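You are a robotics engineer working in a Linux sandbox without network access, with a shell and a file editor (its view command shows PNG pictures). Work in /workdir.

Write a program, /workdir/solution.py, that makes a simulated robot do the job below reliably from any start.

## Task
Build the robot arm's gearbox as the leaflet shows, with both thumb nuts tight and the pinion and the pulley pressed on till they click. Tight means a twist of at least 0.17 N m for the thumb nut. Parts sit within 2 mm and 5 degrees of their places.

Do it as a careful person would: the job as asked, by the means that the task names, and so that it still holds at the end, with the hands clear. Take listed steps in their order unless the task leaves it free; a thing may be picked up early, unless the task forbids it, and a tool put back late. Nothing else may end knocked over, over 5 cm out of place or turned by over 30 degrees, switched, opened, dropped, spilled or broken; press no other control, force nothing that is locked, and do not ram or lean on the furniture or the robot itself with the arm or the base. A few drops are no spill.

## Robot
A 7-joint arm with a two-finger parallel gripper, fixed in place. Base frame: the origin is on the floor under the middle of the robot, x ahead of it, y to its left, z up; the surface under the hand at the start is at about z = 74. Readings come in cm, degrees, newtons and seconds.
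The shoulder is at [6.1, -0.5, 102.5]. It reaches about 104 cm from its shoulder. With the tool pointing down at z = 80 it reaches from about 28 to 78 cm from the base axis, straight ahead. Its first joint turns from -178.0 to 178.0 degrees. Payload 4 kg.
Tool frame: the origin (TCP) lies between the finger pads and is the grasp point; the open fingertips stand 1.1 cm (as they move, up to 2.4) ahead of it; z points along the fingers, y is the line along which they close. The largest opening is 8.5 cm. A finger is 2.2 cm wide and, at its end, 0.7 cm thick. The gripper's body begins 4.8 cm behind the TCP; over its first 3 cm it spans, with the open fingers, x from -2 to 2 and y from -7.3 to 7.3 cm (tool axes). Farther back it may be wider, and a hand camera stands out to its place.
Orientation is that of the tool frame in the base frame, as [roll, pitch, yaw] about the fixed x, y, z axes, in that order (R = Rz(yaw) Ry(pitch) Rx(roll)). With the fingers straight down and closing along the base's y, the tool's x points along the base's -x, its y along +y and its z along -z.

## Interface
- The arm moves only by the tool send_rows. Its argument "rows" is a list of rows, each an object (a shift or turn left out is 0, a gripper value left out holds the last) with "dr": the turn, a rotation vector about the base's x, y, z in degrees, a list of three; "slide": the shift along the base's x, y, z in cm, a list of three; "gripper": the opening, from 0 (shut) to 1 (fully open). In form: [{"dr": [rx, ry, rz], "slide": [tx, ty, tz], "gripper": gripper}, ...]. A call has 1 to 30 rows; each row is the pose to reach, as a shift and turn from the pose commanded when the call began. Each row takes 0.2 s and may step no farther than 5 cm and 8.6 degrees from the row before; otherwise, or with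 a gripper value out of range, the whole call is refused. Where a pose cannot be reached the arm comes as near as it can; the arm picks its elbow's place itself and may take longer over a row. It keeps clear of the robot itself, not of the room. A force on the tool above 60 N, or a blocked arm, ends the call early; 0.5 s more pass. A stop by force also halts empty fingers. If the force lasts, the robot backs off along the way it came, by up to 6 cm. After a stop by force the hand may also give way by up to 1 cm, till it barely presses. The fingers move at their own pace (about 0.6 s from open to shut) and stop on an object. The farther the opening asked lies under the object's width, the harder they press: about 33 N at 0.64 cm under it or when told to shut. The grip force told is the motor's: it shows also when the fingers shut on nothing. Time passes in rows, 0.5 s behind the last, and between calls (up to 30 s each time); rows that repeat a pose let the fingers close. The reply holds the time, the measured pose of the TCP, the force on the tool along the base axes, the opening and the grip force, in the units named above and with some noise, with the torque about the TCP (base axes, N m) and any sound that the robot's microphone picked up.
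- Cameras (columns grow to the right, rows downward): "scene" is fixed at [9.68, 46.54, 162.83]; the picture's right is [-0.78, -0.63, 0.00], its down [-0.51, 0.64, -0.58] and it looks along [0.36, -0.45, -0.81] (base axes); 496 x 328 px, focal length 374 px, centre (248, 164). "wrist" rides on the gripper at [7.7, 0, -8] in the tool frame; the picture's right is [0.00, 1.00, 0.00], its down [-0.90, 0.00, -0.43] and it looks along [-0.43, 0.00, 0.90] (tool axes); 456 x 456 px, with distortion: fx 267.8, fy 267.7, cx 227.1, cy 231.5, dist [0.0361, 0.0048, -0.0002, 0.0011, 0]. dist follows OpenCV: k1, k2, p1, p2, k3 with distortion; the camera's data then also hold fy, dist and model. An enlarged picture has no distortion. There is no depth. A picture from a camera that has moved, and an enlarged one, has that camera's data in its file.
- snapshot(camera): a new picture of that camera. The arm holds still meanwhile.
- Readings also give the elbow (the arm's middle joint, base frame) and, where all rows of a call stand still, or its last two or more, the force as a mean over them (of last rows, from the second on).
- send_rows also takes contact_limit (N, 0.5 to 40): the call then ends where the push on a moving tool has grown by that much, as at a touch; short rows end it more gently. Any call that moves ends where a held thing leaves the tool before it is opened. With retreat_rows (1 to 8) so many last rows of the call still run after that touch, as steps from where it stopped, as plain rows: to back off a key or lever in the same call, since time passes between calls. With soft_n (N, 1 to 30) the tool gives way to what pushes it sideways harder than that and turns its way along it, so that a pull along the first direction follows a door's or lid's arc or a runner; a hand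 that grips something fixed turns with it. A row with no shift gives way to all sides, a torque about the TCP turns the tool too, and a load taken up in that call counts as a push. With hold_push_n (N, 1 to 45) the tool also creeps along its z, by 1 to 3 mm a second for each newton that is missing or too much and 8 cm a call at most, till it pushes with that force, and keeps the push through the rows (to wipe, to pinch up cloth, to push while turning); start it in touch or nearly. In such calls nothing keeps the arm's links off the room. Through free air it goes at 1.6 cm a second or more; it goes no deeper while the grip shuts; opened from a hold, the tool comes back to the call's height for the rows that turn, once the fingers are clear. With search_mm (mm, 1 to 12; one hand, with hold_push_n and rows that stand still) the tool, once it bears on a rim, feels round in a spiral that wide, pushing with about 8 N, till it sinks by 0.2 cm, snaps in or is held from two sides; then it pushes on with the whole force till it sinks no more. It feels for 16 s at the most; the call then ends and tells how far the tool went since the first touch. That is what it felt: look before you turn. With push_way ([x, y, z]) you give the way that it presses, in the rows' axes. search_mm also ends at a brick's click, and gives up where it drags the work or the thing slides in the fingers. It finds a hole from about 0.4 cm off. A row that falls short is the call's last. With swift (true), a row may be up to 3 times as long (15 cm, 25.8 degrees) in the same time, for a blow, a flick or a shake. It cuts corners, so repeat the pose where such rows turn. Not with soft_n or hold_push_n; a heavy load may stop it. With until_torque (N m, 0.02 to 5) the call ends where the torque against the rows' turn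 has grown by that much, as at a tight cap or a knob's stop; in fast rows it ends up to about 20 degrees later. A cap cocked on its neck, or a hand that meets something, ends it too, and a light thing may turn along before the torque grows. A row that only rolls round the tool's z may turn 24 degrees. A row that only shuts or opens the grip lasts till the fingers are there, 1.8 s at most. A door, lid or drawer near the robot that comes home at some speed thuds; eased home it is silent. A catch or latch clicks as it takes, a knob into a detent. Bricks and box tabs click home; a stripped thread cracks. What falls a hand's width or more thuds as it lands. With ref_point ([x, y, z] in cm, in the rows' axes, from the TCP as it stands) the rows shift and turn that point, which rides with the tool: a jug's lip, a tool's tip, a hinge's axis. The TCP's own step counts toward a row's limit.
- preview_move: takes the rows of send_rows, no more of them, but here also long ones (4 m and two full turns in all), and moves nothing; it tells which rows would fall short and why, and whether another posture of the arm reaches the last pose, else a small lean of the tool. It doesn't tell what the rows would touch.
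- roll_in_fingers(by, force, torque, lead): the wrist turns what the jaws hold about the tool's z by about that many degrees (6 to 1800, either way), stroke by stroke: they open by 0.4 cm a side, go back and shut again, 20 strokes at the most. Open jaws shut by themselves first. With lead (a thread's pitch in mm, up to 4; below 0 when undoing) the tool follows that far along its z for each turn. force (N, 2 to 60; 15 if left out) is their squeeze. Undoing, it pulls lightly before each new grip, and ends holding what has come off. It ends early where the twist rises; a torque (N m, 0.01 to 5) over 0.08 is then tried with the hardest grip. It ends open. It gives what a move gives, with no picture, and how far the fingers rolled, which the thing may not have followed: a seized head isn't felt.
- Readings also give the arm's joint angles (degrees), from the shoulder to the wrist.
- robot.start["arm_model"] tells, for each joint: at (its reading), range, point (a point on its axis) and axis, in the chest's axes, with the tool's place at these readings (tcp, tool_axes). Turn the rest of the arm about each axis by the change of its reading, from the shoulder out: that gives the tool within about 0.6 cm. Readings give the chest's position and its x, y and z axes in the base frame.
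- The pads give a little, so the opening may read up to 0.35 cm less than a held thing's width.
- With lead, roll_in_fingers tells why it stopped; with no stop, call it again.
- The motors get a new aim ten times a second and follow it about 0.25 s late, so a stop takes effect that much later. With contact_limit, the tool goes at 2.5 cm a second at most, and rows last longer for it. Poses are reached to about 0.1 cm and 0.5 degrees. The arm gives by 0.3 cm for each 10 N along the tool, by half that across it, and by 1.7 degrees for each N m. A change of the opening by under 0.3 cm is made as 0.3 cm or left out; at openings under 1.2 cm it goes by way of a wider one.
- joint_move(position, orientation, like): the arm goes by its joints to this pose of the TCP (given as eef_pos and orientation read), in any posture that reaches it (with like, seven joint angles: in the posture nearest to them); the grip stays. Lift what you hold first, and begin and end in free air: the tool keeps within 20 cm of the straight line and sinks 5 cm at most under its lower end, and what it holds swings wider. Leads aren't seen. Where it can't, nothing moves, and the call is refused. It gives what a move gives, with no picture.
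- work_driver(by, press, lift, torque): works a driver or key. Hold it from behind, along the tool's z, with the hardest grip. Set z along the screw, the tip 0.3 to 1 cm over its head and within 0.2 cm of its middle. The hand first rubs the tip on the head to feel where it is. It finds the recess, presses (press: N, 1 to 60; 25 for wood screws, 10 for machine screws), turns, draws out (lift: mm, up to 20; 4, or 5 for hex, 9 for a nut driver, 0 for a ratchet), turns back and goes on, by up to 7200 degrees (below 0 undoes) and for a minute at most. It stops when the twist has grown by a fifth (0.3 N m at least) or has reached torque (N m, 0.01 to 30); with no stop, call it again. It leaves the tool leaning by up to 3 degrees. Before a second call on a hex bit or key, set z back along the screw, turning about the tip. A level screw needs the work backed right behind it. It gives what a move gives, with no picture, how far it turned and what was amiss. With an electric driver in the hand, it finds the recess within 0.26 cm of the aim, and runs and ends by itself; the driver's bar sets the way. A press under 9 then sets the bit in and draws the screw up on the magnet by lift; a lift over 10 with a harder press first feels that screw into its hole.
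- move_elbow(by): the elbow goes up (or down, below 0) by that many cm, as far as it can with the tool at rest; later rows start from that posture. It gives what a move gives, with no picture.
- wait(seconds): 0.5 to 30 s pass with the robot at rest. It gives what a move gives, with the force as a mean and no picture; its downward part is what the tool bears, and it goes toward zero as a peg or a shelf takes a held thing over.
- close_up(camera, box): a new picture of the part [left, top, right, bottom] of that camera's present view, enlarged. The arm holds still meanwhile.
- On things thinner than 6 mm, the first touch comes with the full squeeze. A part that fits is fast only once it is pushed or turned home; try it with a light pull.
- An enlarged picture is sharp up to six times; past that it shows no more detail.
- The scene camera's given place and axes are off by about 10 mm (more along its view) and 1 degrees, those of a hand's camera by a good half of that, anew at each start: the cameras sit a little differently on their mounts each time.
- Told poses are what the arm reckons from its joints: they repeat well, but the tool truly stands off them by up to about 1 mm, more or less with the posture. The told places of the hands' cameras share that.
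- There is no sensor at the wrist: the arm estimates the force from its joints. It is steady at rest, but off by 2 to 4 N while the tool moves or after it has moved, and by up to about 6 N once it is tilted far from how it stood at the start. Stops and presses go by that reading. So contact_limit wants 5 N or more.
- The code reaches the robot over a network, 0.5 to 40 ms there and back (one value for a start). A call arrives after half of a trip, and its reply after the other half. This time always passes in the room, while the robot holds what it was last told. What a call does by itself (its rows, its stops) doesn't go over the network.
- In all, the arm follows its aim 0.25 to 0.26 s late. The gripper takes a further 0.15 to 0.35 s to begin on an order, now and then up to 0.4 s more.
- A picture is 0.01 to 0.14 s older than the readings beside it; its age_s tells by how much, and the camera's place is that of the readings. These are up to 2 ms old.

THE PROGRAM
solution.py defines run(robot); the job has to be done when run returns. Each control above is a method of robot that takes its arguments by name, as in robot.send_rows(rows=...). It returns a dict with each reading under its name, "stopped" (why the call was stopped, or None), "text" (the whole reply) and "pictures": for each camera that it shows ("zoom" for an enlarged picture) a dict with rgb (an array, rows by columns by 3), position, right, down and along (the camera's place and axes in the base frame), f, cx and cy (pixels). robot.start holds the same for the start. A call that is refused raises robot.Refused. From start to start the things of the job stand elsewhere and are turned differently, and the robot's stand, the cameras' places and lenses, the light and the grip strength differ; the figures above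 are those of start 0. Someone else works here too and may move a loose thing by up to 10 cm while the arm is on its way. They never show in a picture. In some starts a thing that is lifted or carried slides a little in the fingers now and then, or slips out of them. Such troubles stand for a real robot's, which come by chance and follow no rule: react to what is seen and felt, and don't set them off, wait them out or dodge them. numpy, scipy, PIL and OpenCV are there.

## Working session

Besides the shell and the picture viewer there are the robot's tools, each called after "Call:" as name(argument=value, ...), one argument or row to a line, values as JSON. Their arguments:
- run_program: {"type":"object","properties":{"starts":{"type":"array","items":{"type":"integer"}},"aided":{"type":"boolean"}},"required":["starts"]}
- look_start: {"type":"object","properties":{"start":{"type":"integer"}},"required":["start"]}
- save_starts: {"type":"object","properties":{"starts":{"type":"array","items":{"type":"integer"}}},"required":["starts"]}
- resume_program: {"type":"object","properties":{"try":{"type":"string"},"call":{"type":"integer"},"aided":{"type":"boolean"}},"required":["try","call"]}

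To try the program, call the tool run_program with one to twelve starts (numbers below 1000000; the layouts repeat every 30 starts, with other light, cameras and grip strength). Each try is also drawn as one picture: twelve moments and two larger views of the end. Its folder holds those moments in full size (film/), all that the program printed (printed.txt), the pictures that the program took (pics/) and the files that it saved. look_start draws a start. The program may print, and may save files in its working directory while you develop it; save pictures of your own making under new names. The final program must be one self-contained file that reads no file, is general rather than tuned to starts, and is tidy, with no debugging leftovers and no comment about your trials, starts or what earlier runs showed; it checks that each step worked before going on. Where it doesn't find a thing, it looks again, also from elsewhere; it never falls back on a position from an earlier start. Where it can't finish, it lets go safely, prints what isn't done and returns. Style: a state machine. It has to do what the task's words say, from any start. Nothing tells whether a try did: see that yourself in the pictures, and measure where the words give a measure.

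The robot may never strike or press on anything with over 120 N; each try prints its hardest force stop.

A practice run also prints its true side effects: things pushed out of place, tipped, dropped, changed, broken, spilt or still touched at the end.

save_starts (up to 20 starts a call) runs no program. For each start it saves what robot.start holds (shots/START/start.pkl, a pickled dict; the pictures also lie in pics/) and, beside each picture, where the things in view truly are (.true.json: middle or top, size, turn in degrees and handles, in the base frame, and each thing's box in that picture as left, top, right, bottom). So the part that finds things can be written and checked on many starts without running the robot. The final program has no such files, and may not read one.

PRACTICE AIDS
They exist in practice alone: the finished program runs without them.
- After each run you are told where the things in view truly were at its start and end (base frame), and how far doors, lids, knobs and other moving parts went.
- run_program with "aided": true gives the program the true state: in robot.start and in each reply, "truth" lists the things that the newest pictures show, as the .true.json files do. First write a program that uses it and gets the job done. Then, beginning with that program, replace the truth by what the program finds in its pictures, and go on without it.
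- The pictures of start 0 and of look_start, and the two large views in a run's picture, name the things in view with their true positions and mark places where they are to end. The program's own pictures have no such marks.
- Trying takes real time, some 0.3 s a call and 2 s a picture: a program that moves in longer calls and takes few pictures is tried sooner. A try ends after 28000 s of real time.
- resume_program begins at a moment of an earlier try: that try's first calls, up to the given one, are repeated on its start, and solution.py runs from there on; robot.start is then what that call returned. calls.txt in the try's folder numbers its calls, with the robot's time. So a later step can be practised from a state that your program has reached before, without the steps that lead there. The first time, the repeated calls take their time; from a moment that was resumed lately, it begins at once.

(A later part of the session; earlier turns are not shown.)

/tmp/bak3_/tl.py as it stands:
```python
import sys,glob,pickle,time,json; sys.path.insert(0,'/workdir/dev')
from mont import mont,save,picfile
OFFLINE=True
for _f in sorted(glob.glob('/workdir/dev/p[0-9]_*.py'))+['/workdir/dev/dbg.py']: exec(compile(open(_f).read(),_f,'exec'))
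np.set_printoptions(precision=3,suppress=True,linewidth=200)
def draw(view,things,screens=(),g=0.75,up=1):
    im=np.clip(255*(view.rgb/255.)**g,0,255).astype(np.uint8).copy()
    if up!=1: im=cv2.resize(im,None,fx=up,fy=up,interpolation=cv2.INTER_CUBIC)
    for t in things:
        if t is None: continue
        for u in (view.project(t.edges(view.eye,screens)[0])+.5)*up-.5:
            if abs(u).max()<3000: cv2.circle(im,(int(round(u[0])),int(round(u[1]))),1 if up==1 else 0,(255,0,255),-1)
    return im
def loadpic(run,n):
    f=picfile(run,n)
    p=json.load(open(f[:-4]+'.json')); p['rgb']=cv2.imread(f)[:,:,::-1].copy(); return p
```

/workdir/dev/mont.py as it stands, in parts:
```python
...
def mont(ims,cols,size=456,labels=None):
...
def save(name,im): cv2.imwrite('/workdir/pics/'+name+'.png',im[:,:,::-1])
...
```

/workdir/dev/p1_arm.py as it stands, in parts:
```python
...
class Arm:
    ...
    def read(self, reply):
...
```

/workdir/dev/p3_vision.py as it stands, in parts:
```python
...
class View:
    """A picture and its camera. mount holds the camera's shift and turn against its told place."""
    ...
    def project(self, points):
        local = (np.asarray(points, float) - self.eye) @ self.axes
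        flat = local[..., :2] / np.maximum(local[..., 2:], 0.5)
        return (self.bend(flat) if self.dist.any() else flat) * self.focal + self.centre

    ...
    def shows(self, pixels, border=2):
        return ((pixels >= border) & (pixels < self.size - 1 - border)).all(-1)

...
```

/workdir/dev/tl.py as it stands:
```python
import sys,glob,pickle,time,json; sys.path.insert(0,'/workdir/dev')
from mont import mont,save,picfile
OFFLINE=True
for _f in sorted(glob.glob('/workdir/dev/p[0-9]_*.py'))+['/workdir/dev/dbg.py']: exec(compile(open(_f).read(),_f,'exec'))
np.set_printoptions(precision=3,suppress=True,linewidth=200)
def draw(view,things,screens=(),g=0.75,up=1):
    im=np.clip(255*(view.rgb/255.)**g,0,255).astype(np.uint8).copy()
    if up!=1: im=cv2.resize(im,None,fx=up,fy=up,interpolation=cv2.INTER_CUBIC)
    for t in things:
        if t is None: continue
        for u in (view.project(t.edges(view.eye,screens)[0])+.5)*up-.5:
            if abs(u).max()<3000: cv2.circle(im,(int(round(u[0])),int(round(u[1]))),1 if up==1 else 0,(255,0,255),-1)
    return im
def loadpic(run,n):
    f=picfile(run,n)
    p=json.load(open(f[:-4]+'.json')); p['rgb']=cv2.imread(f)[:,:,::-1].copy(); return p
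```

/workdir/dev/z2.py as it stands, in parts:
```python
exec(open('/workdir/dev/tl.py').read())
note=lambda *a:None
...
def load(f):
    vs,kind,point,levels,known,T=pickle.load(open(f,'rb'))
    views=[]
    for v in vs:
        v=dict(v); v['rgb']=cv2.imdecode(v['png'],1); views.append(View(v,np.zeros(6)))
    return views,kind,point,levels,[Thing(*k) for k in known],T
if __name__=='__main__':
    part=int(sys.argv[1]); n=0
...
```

Call:
run_program(
  starts=[80,81,82,83,84,85,86,87,88,89,90,91],
  aided=false,
)

```text
start 80: the program ran to its end; ended at 1028 s after 443 calls; force stops 0; side effects: none; picture: runs/042_start80/film.png
truly, at the start (base frame, cm): gearbox frame middle [55.4, 25.8, 80.0], turned -176.0 degrees; steel axle middle [64.5, 4.6, 77.3], turned -114.0 degrees; steel axle middle [62.7, 0.6, 77.3], turned -114.0 degrees; steel axle middle [60.9, -3.4, 77.3], turned -114.0 degrees; double gear middle [55.0, 12.8, 75.1], turned -2.0 degrees; double gear middle [42.1, 37.0, 75.1], turned -56.0 degrees; output gear middle [64.3, 37.7, 76.0], turned 114.0 degrees; short spacer middle [43.2, 6.6, 74.6], turned 48.0 degrees; short spacer middle [76.7, -1.4, 74.6], turned -174.0 degrees; long spacer middle [55.5, 5.1, 75.2], turned -81.0 degrees; pillar middle [65.4, -17.5, 75.8], turned -121.0 degrees; pillar middle [71.1, 24.0, 75.8], turned 88.0 degrees; gearbox bridge middle [76.5, 17.9, 74.5], turned -92.0 degrees; ball bearing middle [66.4, 10.9, 74.5], turned -175.0 degrees; motor pinion middle [72.3, 31.8, 74.7], turned -94.0 degrees; thumb nut middle [59.5, -20.1, 74.7], turned -135.0 degrees
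truly, at the end (base frame, cm): gearbox frame middle [55.2, 25.7, 80.0], turned -175.0 degrees; steel axle middle [54.1, 25.6, 81.9], turned -138.0 degrees; double gear middle [57.4, 25.8, 81.4], turned -25.0 degrees; double gear middle [54.1, 25.6, 82.6], turned -103.0 degrees; output gear middle [50.7, 25.3, 84.7], turned 94.0 degrees; long spacer middle [50.7, 25.3, 81.5], turned -86.0 degrees; pillar middle [46.1, 24.9, 82.0], turned -104.0 degrees; pillar middle [64.4, 26.4, 82.0], turned 47.0 degrees; gearbox bridge middle [55.2, 25.6, 84.4], turned -175.0 degrees; ball bearing middle [50.7, 25.3, 84.9], turned 162.0 degrees; motor pinion middle [60.8, 26.1, 81.0], turned -67.0 degrees; thumb nut middle [46.1, 24.9, 85.6], turned -128.0 degrees; thumb nut middle [64.4, 26.4, 85.6], turned 127.0 degrees; belt pulley middle [50.7, 25.3, 86.3], turned 79.0 degrees
The gearbox is built.

start 81: the program ran to its end; ended at 2041 s after 990 calls; force stops 0; side effects: none; picture: runs/042_start81/film.png
truly, at the start (base frame, cm): gearbox frame middle [57.5, 3.0, 80.0], turned -90.0 degrees; steel axle middle [49.6, -16.5, 77.3], turned -107.0 degrees; steel axle middle [48.3, -20.7, 77.3], turned -107.0 degrees; steel axle middle [47.0, -24.9, 77.3], turned -107.0 degrees; double gear middle [47.1, -5.3, 75.1], turned -86.0 degrees; double gear middle [49.7, 33.4, 75.1], turned 125.0 degrees; output gear middle [36.1, 26.6, 76.0], turned 43.0 degrees; short spacer middle [67.1, -16.0, 74.6], turned 45.0 degrees; short spacer middle [65.8, -20.9, 74.6], turned 120.0 degrees; long spacer middle [71.0, -6.8, 75.2], turned 149.0 degrees; pillar middle [65.4, -5.0, 75.8], turned -23.0 degrees; pillar middle [73.1, -23.4, 75.8], turned -162.0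 degrees; gearbox bridge middle [69.4, 10.1, 74.5], turned 84.0 degrees; ball bearing middle [81.1, 32.9, 74.5], turned -82.0 degrees; motor pinion middle [74.4, 26.9, 74.7], turned -127.0 degrees; thumb nut middle [74.4, -28.0, 74.7], turned -25.0 degrees
truly, at the end (base frame, cm): gearbox frame middle [57.6, 3.0, 80.0], turned -90.0 degrees; steel axle middle [57.5, 5.2, 81.9], turned 42.0 degrees; steel axle middle [57.6, 1.8, 81.9], turned 30.0 degrees; double gear middle [57.6, 5.2, 81.4], turned 60.0 degrees; double gear middle [57.6, 1.8, 82.6], turned 163.0 degrees; output gear middle [57.6, -1.6, 84.7], turned -90.0 degrees; pillar middle [57.6, -6.3, 82.0], turned 138.0 degrees; gearbox bridge middle [57.6, 3.0, 84.4], turned -90.0 degrees; ball bearing middle [81.5, 9.5, 75.6], turned 92.0 degrees; thumb nut middle [57.6, -6.2, 85.6], turned -116.0 degrees; thumb nut middle [57.5, 12.2, 85.6], turned -26.0 degrees; belt pulley middle [46.2, 22.3, 74.7], turned 9.0 degrees; axle rack middle [48.3, -20.7, 74.9], turned -108.0 degrees
axle 3: stopped in row 13: the held thing left the tool; the commanded pose is now the measured one
bearing: stopped in row 21: the held thing left the tool; the commanded pose is now the measured one
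bearing: the bearing is nowhere to be seen
bearing: the bearing is nowhere to be seen
bearing: the bearing is nowhere to be seen
Not done: bearing, pulley

start 82: the program ran to its end; ended at 1015 s after 442 calls; force stops 0; side effects: none; picture: runs/042_start82/film.png
truly, at the start (base frame, cm): gearbox frame middle [52.5, 23.0, 80.0], turned -90.0 degrees; steel axle middle [51.0, 3.2, 77.3], turned -83.0 degrees; steel axle middle [51.6, -1.1, 77.3], turned -83.0 degrees; steel axle middle [52.1, -5.5, 77.3], turned -83.0 degrees; double gear middle [38.1, 29.0, 75.1], turned -115.0 degrees; double gear middle [57.8, 48.7, 75.1], turned 166.0 degrees; output gear middle [70.7, 36.8, 76.0], turned -57.0 degrees; short spacer middle [45.7, 8.1, 74.6], turned 180.0 degrees; short spacer middle [61.7, 4.2, 74.6], turned 148.0 degrees; long spacer middle [69.5, 22.0, 75.2], turned 26.0 degrees; pillar middle [70.6, 16.8, 75.8], turned 168.0 degrees; pillar middle [38.7, 10.0, 75.8], turned 92.0 degrees; gearbox bridge middle [62.7, 17.7, 74.5], turned -86.0 degrees; ball bearing middle [45.7, 38.5, 74.5], turned 47.0 degrees; motor pinion middle [69.0, 27.0, 74.7], turned 95.0 degrees; thumb nut middle [63.5, 33.1, 74.7], turned -75.0 degrees
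truly, at the end (base frame, cm): gearbox frame middle [52.4, 22.9, 80.0], turned -91.0 degrees; steel axle middle [52.4, 25.1, 81.9], turned 47.0 degrees; steel axle middle [52.4, 21.7, 81.9], turned 47.0 degrees; double gear middle [52.4, 25.1, 81.4], turned -60.0 degrees; double gear middle [52.4, 21.8, 82.6], turned -163.0 degrees; output gear middle [52.3, 18.3, 84.7], turned -17.0 degrees; pillar middle [52.6, 32.2, 82.0], turned 162.0 degrees; gearbox bridge middle [52.4, 22.9, 84.4], turned -91.0 degrees; ball bearing middle [52.3, 18.4, 84.9], turned 36.0 degrees; thumb nut middle [52.6, 32.1, 85.6], turned -33.0 degrees; thumb nut middle [52.2, 13.7, 85.6], turned -50.0 degrees; belt pulley middle [52.3, 18.3, 86.3], turned -96.0 degrees; axle rack middle [51.5, -1.1, 74.9], turned -83.0 degrees
The gearbox is built.

start 83: the program ran to its end; ended at 1135 s after 498 calls; force stops 0; side effects: none; picture: runs/042_start83/film.png
truly, at the start (base frame, cm): gearbox frame middle [57.5, 18.0, 80.0], turned -90.0 degrees; steel axle middle [47.0, 0.2, 77.3], turned -76.0 degrees; steel axle middle [48.1, -4.0, 77.3], turned -76.0 degrees; steel axle middle [49.2, -8.3, 77.3], turned -76.0 degrees; double gear middle [36.2, 23.1, 75.1], turned -96.0 degrees; double gear middle [62.5, 48.4, 75.1], turned -112.0 degrees; output gear middle [44.7, 46.5, 76.0], turned 32.0 degrees; short spacer middle [66.0, -2.3, 74.6], turned 179.0 degrees; short spacer middle [56.7, -7.4, 74.6], turned 115.0 degrees; long spacer middle [74.7, -13.6, 75.2], turned 94.0 degrees; pillar middle [72.6, -8.3, 75.8], turned -157.0 degrees; pillar middle [69.1, -13.6, 75.8], turned 134.0 degrees; gearbox bridge middle [71.3, 19.6, 74.5], turned -126.0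 degrees; ball bearing middle [72.0, 38.2, 74.5], turned 114.0 degrees; motor pinion middle [77.3, 47.4, 74.7], turned 107.0 degrees; thumb nut middle [59.7, 2.9, 74.7], turned -131.0 degrees
truly, at the end (base frame, cm): gearbox frame middle [57.6, 18.0, 80.0], turned -90.0 degrees; steel axle middle [57.6, 20.2, 81.9], turned 46.0 degrees; steel axle middle [57.6, 16.8, 81.9], turned 44.0 degrees; double gear middle [57.6, 20.2, 81.4], turned -58.0 degrees; double gear middle [57.6, 16.8, 82.6], turned -59.0 degrees; output gear middle [57.5, 13.4, 84.7], turned 76.0 degrees; pillar middle [57.6, 8.8, 82.0], turned -127.0 degrees; gearbox bridge middle [57.6, 18.0, 84.4], turned -90.0 degrees; ball bearing middle [57.6, 13.4, 84.9], turned 170.0 degrees; thumb nut middle [57.6, 8.8, 85.6], turned 20.0 degrees; thumb nut middle [57.6, 27.2, 85.6], turned 40.0 degrees; belt pulley middle [57.5, 13.4, 86.3], turned 176.0 degrees; axle rack middle [48.1, -4.1, 74.9], turned -76.0 degrees
gear on axle 1: the fingers missed the double gear
The gearbox is built.

start 84: the program ran to its end; ended at 1023 s after 440 calls; force stops 0; side effects: none; picture: runs/042_start84/film.png
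truly, at the start (base frame, cm): gearbox frame middle [45.5, 2.5, 80.0], turned 23.0 degrees; steel axle middle [54.8, -12.3, 77.3], turned -92.0 degrees; steel axle middle [54.7, -16.7, 77.3], turned -92.0 degrees; steel axle middle [54.5, -21.0, 77.3], turned -92.0 degrees; double gear middle [67.8, 25.4, 75.1], turned 18.0 degrees; double gear middle [33.5, 32.8, 75.1], turned -48.0 degrees; output gear middle [58.9, 45.3, 76.0], turned 150.0 degrees; short spacer middle [61.4, -20.0, 74.6], turned 159.0 degrees; short spacer middle [70.4, -16.9, 74.6], turned -164.0 degrees; long spacer middle [45.6, -13.2, 75.2], turned 101.0 degrees; pillar middle [44.6, -23.8, 75.8], turned 38.0 degrees; pillar middle [42.7, -9.0, 75.8], turned 37.0 degrees; gearbox bridge middle [67.5, -0.4, 74.5], turned -127.0 degrees; ball bearing middle [58.6, 27.6, 74.5], turned 170.0 degrees; motor pinion middle [43.5, 22.3, 74.7], turned 134.0 degrees; thumb nut middle [38.2, -23.4, 74.7], turned -171.0 degrees
truly, at the end (base frame, cm): gearbox frame middle [45.0, 2.8, 80.0], turned 26.0 degrees; steel axle middle [43.0, 1.9, 81.9], turned -16.0 degrees; steel axle middle [46.0, 3.4, 81.9], turned -15.0 degrees; double gear middle [43.0, 1.9, 81.4], turned 26.0 degrees; double gear middle [46.0, 3.4, 82.6], turned -79.0 degrees; output gear middle [49.1, 4.9, 84.7], turned 145.0 degrees; gearbox bridge middle [45.0, 2.8, 84.4], turned 26.0 degrees; ball bearing middle [49.1, 4.9, 84.9], turned 167.0 degrees; thumb nut middle [53.2, 6.9, 85.6], turned -125.0 degrees; thumb nut middle [36.7, -1.2, 85.6], turned 127.0 degrees; belt pulley middle [49.1, 4.9, 86.3], turned -48.0 degrees; axle rack middle [54.7, -16.6, 74.9], turned -92.0 degrees
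thumb nut 2: the gearbox was not where it had been
The gearbox is built.

start 85: the program ran to its end; ended at 1070 s after 469 calls; force stops 0; side effects: none; picture: runs/042_start85/film.png
truly, at the start (base frame, cm): gearbox frame middle [44.5, 11.0, 80.0], turned -6.0 degrees; steel axle middle [52.2, -2.5, 77.3], turned -74.0 degrees; steel axle middle [53.4, -6.8, 77.3], turned -74.0 degrees; steel axle middle [54.6, -11.0, 77.3], turned -74.0 degrees; double gear middle [40.6, 23.4, 75.1], turned 99.0 degrees; double gear middle [48.3, 30.8, 75.1], turned 176.0 degrees; output gear middle [55.0, 20.8, 76.0], turned -98.0 degrees; short spacer middle [66.5, -1.6, 74.6], turned -11.0 degrees; short spacer middle [73.1, -5.2, 74.6], turned -17.0 degrees; long spacer middle [68.3, -9.6, 75.2], turned 103.0 degrees; pillar middle [37.1, 2.7, 75.8], turned 28.0 degrees; pillar middle [60.0, -5.1, 75.8], turned -20.0 degrees; gearbox bridge middle [62.8, 14.0, 74.5], turned -85.0 degrees; ball bearing middle [55.1, 43.0, 74.5], turned 82.0 degrees; motor pinion middle [72.4, 11.2, 74.7], turned 150.0 degrees; thumb nut middle [72.2, 18.9, 74.7], turned -30.0 degrees
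truly, at the end (base frame, cm): gearbox frame middle [44.5, 10.9, 80.0], turned -7.0 degrees; steel axle middle [42.3, 11.2, 81.9], turned -36.0 degrees; steel axle middle [45.6, 10.8, 81.9], turned -51.0 degrees; double gear middle [42.3, 11.2, 81.4], turned 68.0 degrees; double gear middle [45.6, 10.8, 82.6], turned 142.0 degrees; output gear middle [49.1, 10.3, 84.7], turned -113.0 degrees; pillar middle [35.4, 12.0, 82.0], turned 97.0 degrees; pillar middle [53.6, 9.8, 82.0], turned -23.0 degrees; gearbox bridge middle [44.4, 10.9, 84.4], turned -7.0 degrees; ball bearing middle [49.1, 10.3, 84.9], turned 37.0 degrees; motor pinion middle [38.9, 11.6, 81.0], turned -6.0 degrees; thumb nut middle [35.3, 12.0, 85.6], turned 149.0 degrees; thumb nut middle [53.6, 9.8, 85.6], turned -22.0 degrees; belt pulley middle [49.1, 10.3, 86.3], turned 170.0 degrees; axle rack middle [53.4, -6.8, 74.9], turned -74.0 degrees
spacer on axle 3: stopped in row 10: the held thing left the tool; the commanded pose is now the measured one
The gearbox is built.

start 86: the program ran to its end; ended at 1060 s after 478 calls; force stops 0; side effects: none; picture: runs/042_start86/film.png
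truly, at the start (base frame, cm): gearbox frame middle [54.1, -4.1, 80.0], turned 164.0 degrees; steel axle middle [61.4, -15.9, 77.3], turned -92.0 degrees; steel axle middle [61.2, -20.3, 77.3], turned -92.0 degrees; steel axle middle [61.1, -24.7, 77.3], turned -92.0 degrees; double gear middle [71.5, 29.9, 75.1], turned -75.0 degrees; double gear middle [61.2, 38.8, 75.1], turned -39.0 degrees; output gear middle [60.7, 7.8, 76.0], turned -121.0 degrees; short spacer middle [82.1, 8.3, 74.6], turned 112.0 degrees; short spacer middle [72.8, -13.3, 74.6], turned 167.0 degrees; long spacer middle [42.2, -14.9, 75.2], turned 37.0 degrees; pillar middle [82.5, -2.2, 75.8], turned -83.0 degrees; pillar middle [66.7, -33.8, 75.8], turned 110.0 degrees; gearbox bridge middle [73.2, 0.8, 74.5], turned 92.0 degrees; ball bearing middle [72.5, -23.3, 74.5], turned 3.0 degrees; motor pinion middle [51.3, 11.6, 74.7], turned -83.0 degrees; thumb nut middle [68.8, -17.7, 74.7], turned 133.0 degrees
truly, at the end (base frame, cm): gearbox frame middle [54.1, -4.1, 80.0], turned 164.0 degrees; steel axle middle [56.2, -4.7, 81.9], turned -59.0 degrees; steel axle middle [52.9, -3.8, 81.9], turned -46.0 degrees; double gear middle [56.2, -4.8, 81.4], turned -122.0 degrees; double gear middle [52.9, -3.8, 82.6], turned -93.0 degrees; output gear middle [49.7, -2.8, 84.7], turned -150.0 degrees; pillar middle [62.9, -6.7, 82.0], turned -97.0 degrees; pillar middle [45.3, -1.5, 82.0], turned 122.0 degrees; gearbox bridge middle [54.1, -4.1, 84.4], turned 164.0 degrees; ball bearing middle [49.7, -2.9, 84.9], turned 6.0 degrees; motor pinion middle [59.4, -5.7, 81.0], turned -122.0 degrees; thumb nut middle [62.9, -6.7, 85.6], turned 121.0 degrees; thumb nut middle [45.2, -1.5,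 85.6], turned -63.0 degrees; belt pulley middle [49.7, -2.8, 86.3], turned 61.0 degrees; axle rack middle [61.2, -20.3, 74.9], turned -92.0 degrees
gear on axle 1: stopped in row 8: the held thing left the tool; the commanded pose is now the measured one
spacer on axle 1: the fingers missed the short spacer
The gearbox is built.

start 87: the program ran to its end; ended at 1256 s after 554 calls; force stops 0; side effects: none; picture: runs/042_start87/film.png
truly, at the start (base frame, cm): gearbox frame middle [57.5, 3.0, 80.0], turned -90.0 degrees; steel axle middle [52.6, -13.5, 77.3], turned -89.0 degrees; steel axle middle [52.7, -17.9, 77.3], turned -89.0 degrees; steel axle middle [52.7, -22.3, 77.3], turned -89.0 degrees; double gear middle [46.5, 7.6, 75.1], turned -99.0 degrees; double gear middle [53.7, 30.5, 75.1], turned -91.0 degrees; output gear middle [82.5, 29.3, 76.0], turned 153.0 degrees; short spacer middle [67.3, -13.2, 74.6], turned 55.0 degrees; short spacer middle [64.1, -24.0, 74.6], turned 40.0 degrees; long spacer middle [47.8, -2.6, 75.2], turned -166.0 degrees; pillar middle [72.5, -22.9, 75.8], turned -107.0 degrees; pillar middle [68.6, -1.8, 75.8], turned -14.0 degrees; gearbox bridge middle [75.1, -2.5, 74.5], turned 87.0 degrees; ball bearing middle [71.5, 19.1, 74.5], turned 35.0 degrees; motor pinion middle [40.4, 13.8, 74.7], turned 80.0 degrees; thumb nut middle [59.3, -26.7, 74.7], turned 31.0 degrees
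truly, at the end (base frame, cm): gearbox frame middle [57.5, 2.9, 80.0], turned -90.0 degrees; steel axle middle [57.6, 5.1, 81.9], turned 62.0 degrees; steel axle middle [57.6, 1.7, 81.9], turned 42.0 degrees; double gear middle [57.6, 5.2, 81.4], turned -59.0 degrees; double gear middle [57.6, 1.7, 82.6], turned -13.0 degrees; output gear middle [57.5, -1.7, 84.7], turned 57.0 degrees; pillar middle [57.5, 12.2, 82.0], turned 83.0 degrees; gearbox bridge middle [57.5, 3.0, 84.4], turned -90.0 degrees; ball bearing middle [57.5, -1.6, 84.9], turned -75.0 degrees; thumb nut middle [57.5, -6.3, 85.6], turned -44.0 degrees; thumb nut middle [57.6, 12.1, 85.6], turned 161.0 degrees; belt pulley middle [57.5, -1.7, 86.3], turned 165.0 degrees; axle rack middle [52.6, -17.9, 74.9], turned -89.0 degrees
pinion: the pinion is not where it was
axle 1: stopped in row 3: the held thing left the tool; the commanded pose is now the measured one
pillar 2: stopped in row 12: the held thing left the tool; the commanded pose is now the measured one
pulley: stopped in row 13: the held thing left the tool; the commanded pose is now the measured one
The gearbox is built.

start 88: the program ran to its end; ended at 1051 s after 462 calls; force stops 0; side effects: none; picture: runs/042_start88/film.png
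truly, at the start (base frame, cm): gearbox frame middle [55.3, -0.2, 80.0], turned 0.0 degrees; steel axle middle [54.0, -17.9, 77.3], turned -64.0 degrees; steel axle middle [55.9, -21.9, 77.3], turned -64.0 degrees; steel axle middle [57.9, -25.8, 77.3], turned -64.0 degrees; double gear middle [68.4, 29.3, 75.1], turned -65.0 degrees; double gear middle [39.4, 10.7, 75.1], turned 99.0 degrees; output gear middle [59.6, 38.8, 76.0], turned -72.0 degrees; short spacer middle [47.7, 7.5, 74.6], turned -70.0 degrees; short spacer middle [49.8, 17.8, 74.6], turned -91.0 degrees; long spacer middle [73.5, -20.7, 75.2], turned -136.0 degrees; pillar middle [47.5, 12.2, 75.8], turned 40.0 degrees; pillar middle [63.7, -28.8, 75.8], turned -137.0 degrees; gearbox bridge middle [75.1, -1.2, 74.5], turned -87.0 degrees; ball bearing middle [57.2, 30.4, 74.5], turned -112.0 degrees; motor pinion middle [74.2, 18.1, 74.7], turned -129.0 degrees; thumb nut middle [63.8, -10.9, 74.7], turned -60.0 degrees
truly, at the end (base frame, cm): gearbox frame middle [55.3, -0.2, 80.0], turned 0.0 degrees; steel axle middle [53.1, -0.2, 81.9], turned -26.0 degrees; steel axle middle [56.5, -0.2, 81.9], turned -44.0 degrees; double gear middle [56.5, -0.2, 82.6], turned -76.0 degrees; double gear middle [53.1, -0.2, 81.4], turned 74.0 degrees; output gear middle [60.0, -0.2, 84.7], turned -120.0 degrees; pillar middle [46.2, -0.1, 82.0], turned 19.0 degrees; gearbox bridge middle [55.3, -0.2, 84.4], turned 0.0 degrees; ball bearing middle [60.0, -0.3, 84.9], turned -143.0 degrees; thumb nut middle [46.1, -0.1, 85.6], turned -72.0 degrees; thumb nut middle [64.5, -0.3, 85.6], turned -137.0 degrees; belt pulley middle [60.0, -0.2, 86.3], turned 70.0 degrees; axle rack middle [55.9, -21.9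, 74.9], turned -64.0 degrees
spacer on axle 1: stopped in row 10: the held thing left the tool; the commanded pose is now the measured one
The gearbox is built.

start 89: the program ran to its end; ended at 1127 s after 490 calls; force stops 0; side effects: none; picture: runs/042_start89/film.png
truly, at the start (base frame, cm): gearbox frame middle [57.5, 13.0, 80.0], turned -90.0 degrees; steel axle middle [60.4, -8.1, 77.3], turned -95.0 degrees; steel axle middle [60.0, -12.5, 77.3], turned -95.0 degrees; steel axle middle [59.7, -16.9, 77.3], turned -95.0 degrees; double gear middle [40.3, 7.1, 75.1], turned -93.0 degrees; double gear middle [70.8, 34.3, 75.1], turned 158.0 degrees; output gear middle [67.8, 44.8, 76.0], turned 31.0 degrees; short spacer middle [81.1, -17.8, 74.6], turned 27.0 degrees; short spacer middle [54.9, -8.5, 74.6], turned 35.0 degrees; long spacer middle [68.1, -12.1, 75.2], turned -60.0 degrees; pillar middle [50.9, -1.7, 75.8], turned 12.0 degrees; pillar middle [67.9, -20.5, 75.8], turned -124.0 degrees; gearbox bridge middle [71.8, 13.6, 74.5], turned 54.0 degrees; ball bearing middle [59.9, 52.1, 74.5], turned 92.0 degrees; motor pinion middle [49.1, 13.4, 74.7], turned 95.0 degrees; thumb nut middle [42.2, 13.8, 74.7], turned 175.0 degrees
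truly, at the end (base frame, cm): gearbox frame middle [57.4, 13.0, 80.0], turned -89.0 degrees; steel axle middle [57.4, 15.2, 81.9], turned 46.0 degrees; steel axle middle [57.4, 11.8, 81.9], turned 42.0 degrees; double gear middle [57.4, 15.2, 81.4], turned -14.0 degrees; double gear middle [57.4, 11.8, 82.6], turned -120.0 degrees; output gear middle [57.4, 8.4, 84.7], turned 88.0 degrees; pillar middle [57.3, 22.2, 82.0], turned 97.0 degrees; pillar middle [57.5, 3.8, 82.0], turned -13.0 degrees; gearbox bridge middle [57.4, 13.0, 84.4], turned -89.0 degrees; ball bearing middle [57.4, 8.4, 84.9], turned 142.0 degrees; motor pinion middle [57.3, 18.6, 81.0], turned -162.0 degrees; thumb nut middle [57.3, 22.2, 85.6], turned -135.0 degrees; thumb nut middle [57.5, 3.8, 85.6], turned -100.0 degrees; belt pulley middle [57.4, 8.4, 86.3], turned 157.0 degrees; axle rack middle [60.0, -12.5, 74.9], turned -95.0 degrees
spacer on axle 3: the fingers missed the long spacer
The gearbox is built.

start 90: the program ran to its end; ended at 1028 s after 426 calls; force stops 0; side effects: none; picture: runs/042_start90/film.png
truly, at the start (base frame, cm): gearbox frame middle [52.5, 3.0, 80.0], turned -90.0 degrees; steel axle middle [58.2, -18.2, 77.3], turned -86.0 degrees; steel axle middle [58.5, -22.6, 77.3], turned -86.0 degrees; steel axle middle [58.8, -27.0, 77.3], turned -86.0 degrees; double gear middle [41.7, 31.2, 75.1], turned -6.0 degrees; double gear middle [47.5, 20.3, 75.1], turned -110.0 degrees; output gear middle [51.6, 34.3, 76.0], turned 19.0 degrees; short spacer middle [67.8, -25.0, 74.6], turned -79.0 degrees; short spacer middle [47.9, -19.4, 74.6], turned 36.0 degrees; long spacer middle [40.4, -4.3, 75.2], turned 29.0 degrees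; pillar middle [71.6, -16.4, 75.8], turned 15.0 degrees; pillar middle [52.8, -15.6, 75.8], turned 137.0 degrees; gearbox bridge middle [68.3, -0.6, 74.5], turned -84.0 degrees; ball bearing middle [50.9, 42.2, 74.5], turned 138.0 degrees; motor pinion middle [69.8, 29.8, 74.7], turned 38.0 degrees; thumb nut middle [56.3, 22.4, 74.7], turned -113.0 degrees
truly, at the end (base frame, cm): gearbox frame middle [52.5, 2.9, 80.0], turned -90.0 degrees; steel axle middle [52.5, 5.1, 81.9], turned 43.0 degrees; steel axle middle [52.5, 1.7, 81.9], turned 42.0 degrees; double gear middle [52.6, 1.7, 82.6], turned 48.0 degrees; double gear middle [52.6, 5.1, 81.4], turned -60.0 degrees; output gear middle [52.5, -1.6, 84.7], turned -118.0 degrees; pillar middle [52.5, 12.2, 82.0], turned -119.0 degrees; gearbox bridge middle [52.5, 3.0, 84.4], turned -90.0 degrees; ball bearing middle [52.6, -1.6, 84.9], turned 10.0 degrees; thumb nut middle [52.5, 12.1, 85.6], turned -69.0 degrees; thumb nut middle [52.6, -6.3, 85.6], turned -115.0 degrees; belt pulley middle [52.6, -1.6, 86.3], turned 10.0 degrees; axle rack middle [58.5, -22.6, 74.9], turned -86.0 degrees
truly, parts that move: motor shaft turns from 0 (shut) to 360 (open) degrees: 0 at the start, 0 to 0 on the way, 0 at the end
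The gearbox is built.

start 91: the program ran to its end; ended at 1040 s after 443 calls; force stops 0; side effects: none; picture: runs/042_start91/film.png
truly, at the start (base frame, cm): gearbox frame middle [52.5, -2.0, 80.0], turned -90.0 degrees; steel axle middle [53.9, -19.6, 77.3], turned -66.0 degrees; steel axle middle [55.7, -23.6, 77.3], turned -66.0 degrees; steel axle middle [57.5, -27.6, 77.3], turned -66.0 degrees; double gear middle [78.4, 30.5, 75.1], turned 153.0 degrees; double gear middle [66.3, 22.0, 75.1], turned 78.0 degrees; output gear middle [64.0, 11.2, 76.0], turned 1.0 degrees; short spacer middle [38.3, 3.8, 74.6], turned -10.0 degrees; short spacer middle [38.0, -35.6, 74.6], turned 131.0 degrees; long spacer middle [35.1, -21.3, 75.2], turned 65.0 degrees; pillar middle [66.3, -28.8, 75.8], turned 47.0 degrees; pillar middle [56.2, -38.2, 75.8], turned 94.0 degrees; gearbox bridge middle [68.7, -3.5, 74.5], turned -66.0 degrees; ball bearing middle [74.9, 22.8, 74.5], turned 7.0 degrees; motor pinion middle [38.1, -2.3, 74.7], turned 22.0 degrees; thumb nut middle [62.8, -36.3, 74.7], turned -165.0 degrees
truly, at the end (base frame, cm): gearbox frame middle [52.5, -2.0, 80.0], turned -90.0 degrees; steel axle middle [52.5, 0.2, 81.9], turned 45.0 degrees; steel axle middle [52.5, -3.2, 81.9], turned -126.0 degrees; double gear middle [52.6, -3.2, 82.6], turned 59.0 degrees; double gear middle [52.5, 0.2, 81.4], turned 165.0 degrees; output gear middle [52.6, -6.6, 84.7], turned -91.0 degrees; pillar middle [52.6, -11.2, 82.0], turned 38.0 degrees; gearbox bridge middle [52.6, -2.0, 84.4], turned -90.0 degrees; ball bearing middle [52.6, -6.6, 84.9], turned 158.0 degrees; thumb nut middle [52.6, -11.2, 85.6], turned 113.0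 degrees; thumb nut middle [52.5, 7.2, 85.6], turned -120.0 degrees; belt pulley middle [52.6, -6.6, 86.3], turned 17.0 degrees; axle rack middle [55.7, -23.6, 74.9], turned -66.0 degrees
The gearbox is built.
```

```bash
cd /workdir; md5sum solution.py dev/final_v2.py; ls runs/042_start81 runs/042_start81/film; ls runs/042_start81/pics | wc -l; cat runs/042_start81/printed.txt; cat dev/mont.py; sed -n 395,470p runs/042_start81/calls.txt
```

```text
8aeabdd370a8c6311dab59dfde6b60fe  solution.py
8aeabdd370a8c6311dab59dfde6b60fe  dev/final_v2.py
runs/042_start81:
calls.txt
film
film.png
pics
printed.txt
solution.py

runs/042_start81/film:
00_0s.png
01_62s.png
02_98s.png
03_159s.png
04_260s.png
05_418s.png
06_578s.png
07_941s.png
08_1194s.png
09_1473s.png
10_1722s.png
11_2041s.png
790
axle 3: stopped in row 13: the held thing left the tool; the commanded pose is now the measured one
bearing: stopped in row 21: the held thing left the tool; the commanded pose is now the measured one
bearing: the bearing is nowhere to be seen
bearing: the bearing is nowhere to be seen
bearing: the bearing is nowhere to be seen
Not done: bearing, pulley
import sys,pickle,cv2,numpy as np
def mont(ims,cols,size=456,labels=None):
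    out=[]
    for i,im in enumerate(ims):
        im=cv2.resize(im,(size,int(size*im.shape[0]/im.shape[1])),interpolation=cv2.INTER_AREA if size<im.shape[1] else cv2.INTER_CUBIC)
        c=np.zeros((size,size,3),np.uint8); c[:im.shape[0]]=im[:size]
        if labels: cv2.putText(c,str(labels[i]),(4,16),0,0.5,(0,0,0),3); cv2.putText(c,str(labels[i]),(4,16),0,0.5,(255,255,0),1)
        out.append(c)
    while len(out)%cols: out.append(np.zeros_like(out[0]))
    return np.vstack([np.hstack(out[i:i+cols]) for i in range(0,len(out),cols)])
def save(name,im): cv2.imwrite('/workdir/pics/'+name+'.png',im[:,:,::-1])
import glob
def picfile(run,n):
    d=f'/workdir/runs/{run}/'
    calls=[int(l[1:l.index(']')]) for l in open(d+'replies.txt') if l[0]=='[' and l.split()[1] in('snapshot','close_up')]
    files=sorted((f for f in glob.glob(d+'pics/*.png') if not f.split('/')[-1].startswith('000_')),key=lambda f:int(f.split('/')[-1].split('_')[0]))
    assert len(files)==len(calls),(len(files),len(calls))
    return files[calls.index(n)]
395 654.7 s close_up
396 654.8 s close_up
397 655.9 s send_rows
398 656.8 s send_rows
399 657.7 s send_rows
400 660.2 s send_rows
401 661.9 s send_rows
402 662.6 s send_rows
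403 726.7 s roll_in_fingers
404 727.4 s send_rows
405 798.0 s roll_in_fingers
406 798.8 s send_rows
407 836.1 s roll_in_fingers
408 836.9 s send_rows
409 848.6 s roll_in_fingers
410 849.9 s send_rows
411 852.0 s send_rows
412 856.3 s send_rows
413 857.8 s send_rows
414 857.8 s close_up
415 859.8 s send_rows
416 864.2 s send_rows
417 864.2 s close_up
418 865.5 s send_rows
419 867.1 s send_rows
420 868.2 s send_rows
421 868.2 s close_up
422 869.3 s send_rows
423 872.8 s send_rows
424 872.8 s close_up
425 872.9 s close_up
426 874.2 s send_rows
427 875.1 s send_rows
428 875.8 s send_rows
429 878.6 s send_rows
430 879.7 s send_rows
431 880.6 s send_rows
432 940.6 s roll_in_fingers
433 941.4 s send_rows
434 1011.7 s roll_in_fingers
435 1012.4 s send_rows
436 1062.6 s roll_in_fingers
437 1063.3 s send_rows
438 1075.1 s roll_in_fingers
439 1076.3 s send_rows
440 1078.5 s send_rows
441 1080.6 s send_rows
442 1081.5 s send_rows
443 1081.5 s close_up
444 1083.3 s send_rows
445 1087.6 s send_rows
446 1087.6 s close_up
447 1089.0 s send_rows
448 1090.1 s send_rows
449 1091.7 s send_rows
450 1091.7 s close_up
451 1092.8 s send_rows
452 1098.1 s send_rows
453 1098.1 s close_up
454 1100.7 s send_rows
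455 1101.8 s send_rows
456 1104.1 s send_rows
457 1105.7 s send_rows
458 1107.0 s send_rows
459 1109.1 s send_rows
460 1109.2 s close_up
461 1110.8 s send_rows
462 1111.9 s send_rows
463 1113.5 s send_rows
464 1113.5 s close_up
465 1114.7 s send_rows
466 1119.6 s send_rows
467 1120.7 s send_rows
468 1124.0 s send_rows
469 1124.1 s snapshot
470 1124.1 s close_up
```

View /workdir/runs/042_start81/film.png

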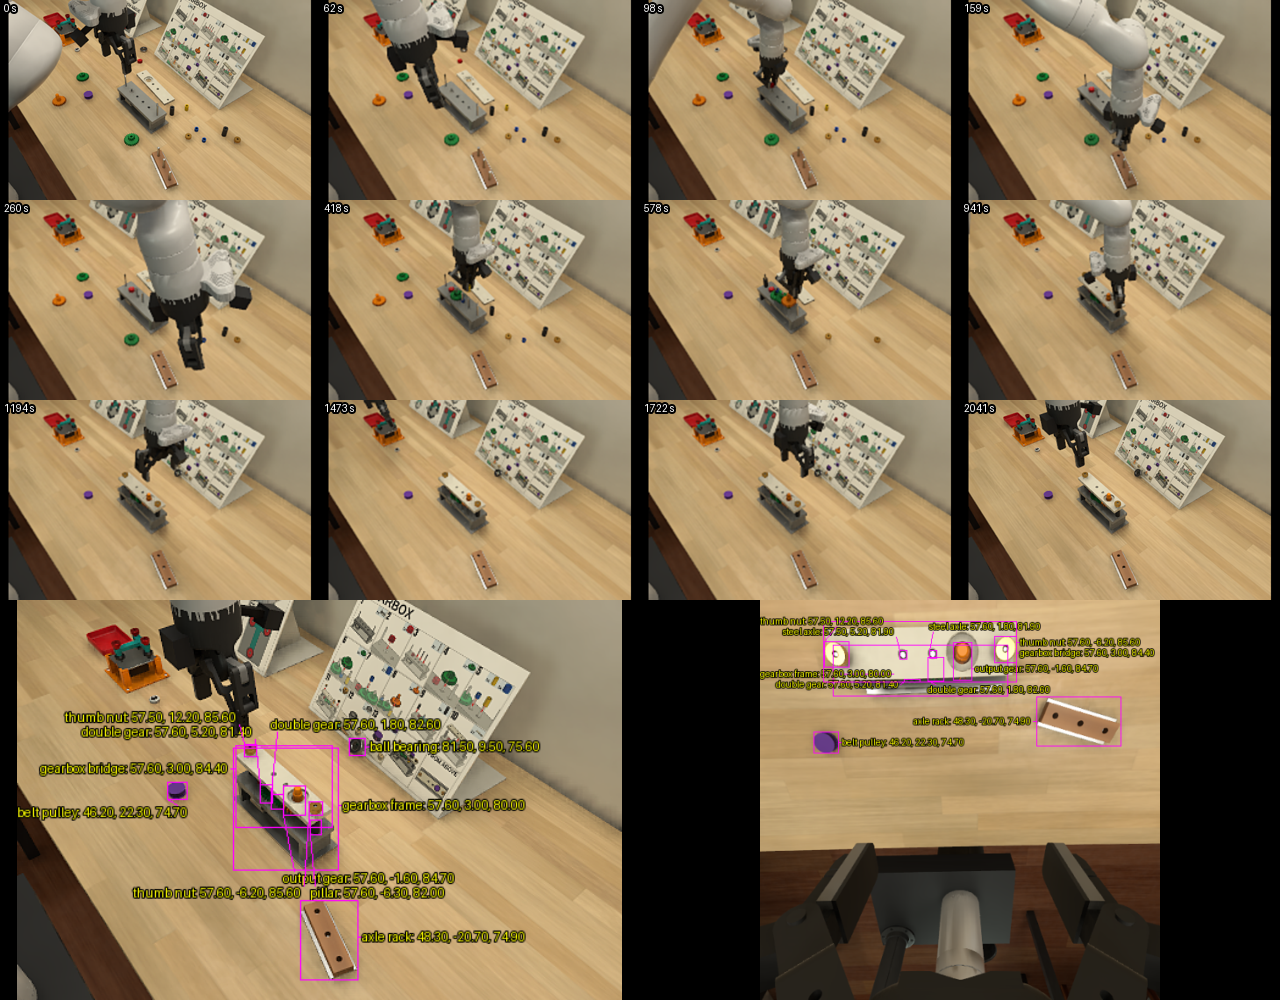

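```bash
cd /workdir/dev; cat > z3.py <<'EOF'
exec(open('/workdir/dev/tl.py').read())
run='042_start81'
d=f'/workdir/runs/{run}/'
rows=[l.split() for l in open(d+'calls.txt')]
calls=[(int(r[0]),r[3]) for r in rows if r[3] in('snapshot','close_up')]
files=sorted((f for f in glob.glob(d+'pics/*.png') if not f.split('/')[-1].startswith('000_')),key=lambda f:int(f.split('/')[-1].split('_')[0]))
print(len(calls),len(files))
def pic(n):
    f=files[[c for c,_ in calls].index(n)]
    p=json.load(open(f[:-4]+'.json')); p['rgb']=cv2.imread(f)[:,:,::-1].copy(); return p
if __name__=='__main__':
    snaps=[n for n,k in calls if k=='snapshot']
    print(snaps)
    B=np.array([81.5,9.5,75.6])
    ims=[];lab=[]
    for n in snaps:
        v=View(pic(n),np.zeros(6)); u=v.project(B)
        print(n,v.eye.round(2),u.round(0),bool(v.shows(u,10)))
        if v.shows(u,10) and 460<n<640:
            im=v.rgb.copy(); cv2.circle(im,tuple(int(a) for a in u),22,(255,0,255),1); ims.append(im); lab.append(n)
    save('z3',mont(ims[:9],3,456,lab))
EOF
timeout 200 python z3.py
```

```text
393 393
[3, 5, 7, 9, 11, 13, 15, 35, 42, 48, 50, 56, 60, 63, 141, 162, 469, 521, 531, 556, 559, 562, 573, 590, 594, 597, 601, 605, 608, 611, 621, 624, 637, 651, 653, 655, 665, 687, 697, 701, 706, 710, 713, 716, 725, 728, 740, 816, 818, 821, 832, 855, 865, 868, 872, 876, 879, 882, 894, 897, 911]
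3 [ 44.59 -17.09 119.3 ] [-87. -38.] False
5 [ 47.88   4.45 119.34] [ 215. -139.] False
7 [ 39.21  25.92 119.29] [541. -35.] False
9 [ 46.2   44.66 120.38] [538. 234.] False
11 [ 60.    26.27 120.46] [378. 147.] True
13 [ 65.89   4.15 120.39] [202. 122.] True
15 [ 63.07 -18.62 120.38] [ 30. 165.] True
35 [ 44.41 -17.01 119.36] [-85. -34.] False
42 [ 47.89   4.5  119.3 ] [ 214. -143.] False
48 [ 39.22  25.91 119.32] [540. -38.] False
50 [ 46.22  44.59 120.38] [544. 235.] False
56 [ 59.95  26.19 120.43] [379. 147.] True
60 [ 65.92   4.18 120.39] [201. 122.] True
63 [ 63.09 -18.47 120.4 ] [ 28. 164.] True
141 [ 58.62  -1.61 119.93] [145.  31.] True
162 [ 46.47 -38.98 119.86] [-149.  240.] False
469 [ 58.67  -0.26 119.85] [160.  29.] True
521 [ 55.57  17.83 119.83] [341.  36.] True
531 [ 55.5  -18.32 119.8 ] [-9. 82.] False
556 [ 44.4  -17.03 119.39] [-83. -32.] False
559 [ 47.92   4.49 119.37] [ 215. -141.] False
562 [ 39.19  25.91 119.33] [538. -36.] False
573 [ 46.16  44.59 120.35] [539. 235.] False
590 [ 59.9   26.36 120.37] [378. 146.] True
594 [ 65.87   4.22 120.42] [202. 123.] True
597 [ 63.11 -18.51 120.39] [ 28. 164.] True
601 [ 48.95 -33.42 120.23] [-117.  212.] False
605 [ 56.76  -6.99 119.78] [90. 30.] True
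608 [ 55.36  14.15 119.84] [308.  15.] True
611 [ 29.82  41.19 119.64] [632. 183.] False
621 [ 33.09  55.24 120.57] [652. 365.] False
624 [ 58.08  37.83 120.85] [451. 249.] False
637 [ 62.82 -30.12 120.9 ] [-44. 277.] False
651 [ 44.35 -17.02 119.38] [-80. -29.] False
653 [ 47.86   4.53 119.32] [ 216. -142.] False
655 [ 39.13  25.91 119.35] [537. -34.] False
665 [ 46.21  44.61 120.37] [541. 234.] False
687 [ 59.89  26.26 120.39] [379. 146.] True
697 [ 65.79   4.15 120.43] [202. 122.] True
701 [ 63.05 -18.39 120.36] [ 28. 165.] True
706 [ 49.07 -33.44 120.16] [-118.  209.] False
710 [ 56.78  -7.04 119.84] [91. 29.] True
713 [ 55.27  14.17 119.81] [308.  18.] True
716 [ 29.83  41.25 119.61] [636. 184.] False
725 [ 32.98  55.27 120.61] [652. 367.] False
728 [ 58.08  37.85 120.88] [450. 248.] False
740 [ 62.77 -30.19 120.86] [-45. 277.] False
816 [ 44.4  -17.1  119.36] [-85. -31.] False
818 [ 47.83   4.46 119.39] [ 216. -136.] False
821 [ 39.24  25.91 119.36] [539. -36.] False
832 [ 46.26  44.57 120.4 ] [543. 235.] False
855 [ 59.95  26.25 120.42] [377. 146.] True
865 [ 65.79   4.28 120.46] [202. 123.] True
868 [ 63.11 -18.54 120.38] [ 29. 164.] True
872 [ 48.97 -33.49 120.22] [-115.  209.] False
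876 [ 56.77  -7.05 119.82] [89. 31.] True
879 [ 55.32  14.23 119.8 ] [306.  17.] True
882 [ 29.78  41.14 119.64] [635. 186.] False
894 [ 32.98  55.26 120.64] [645. 367.] False
897 [ 58.15  37.78 120.91] [451. 249.] False
911 [ 62.75 -30.11 120.92] [-44. 277.] False
```

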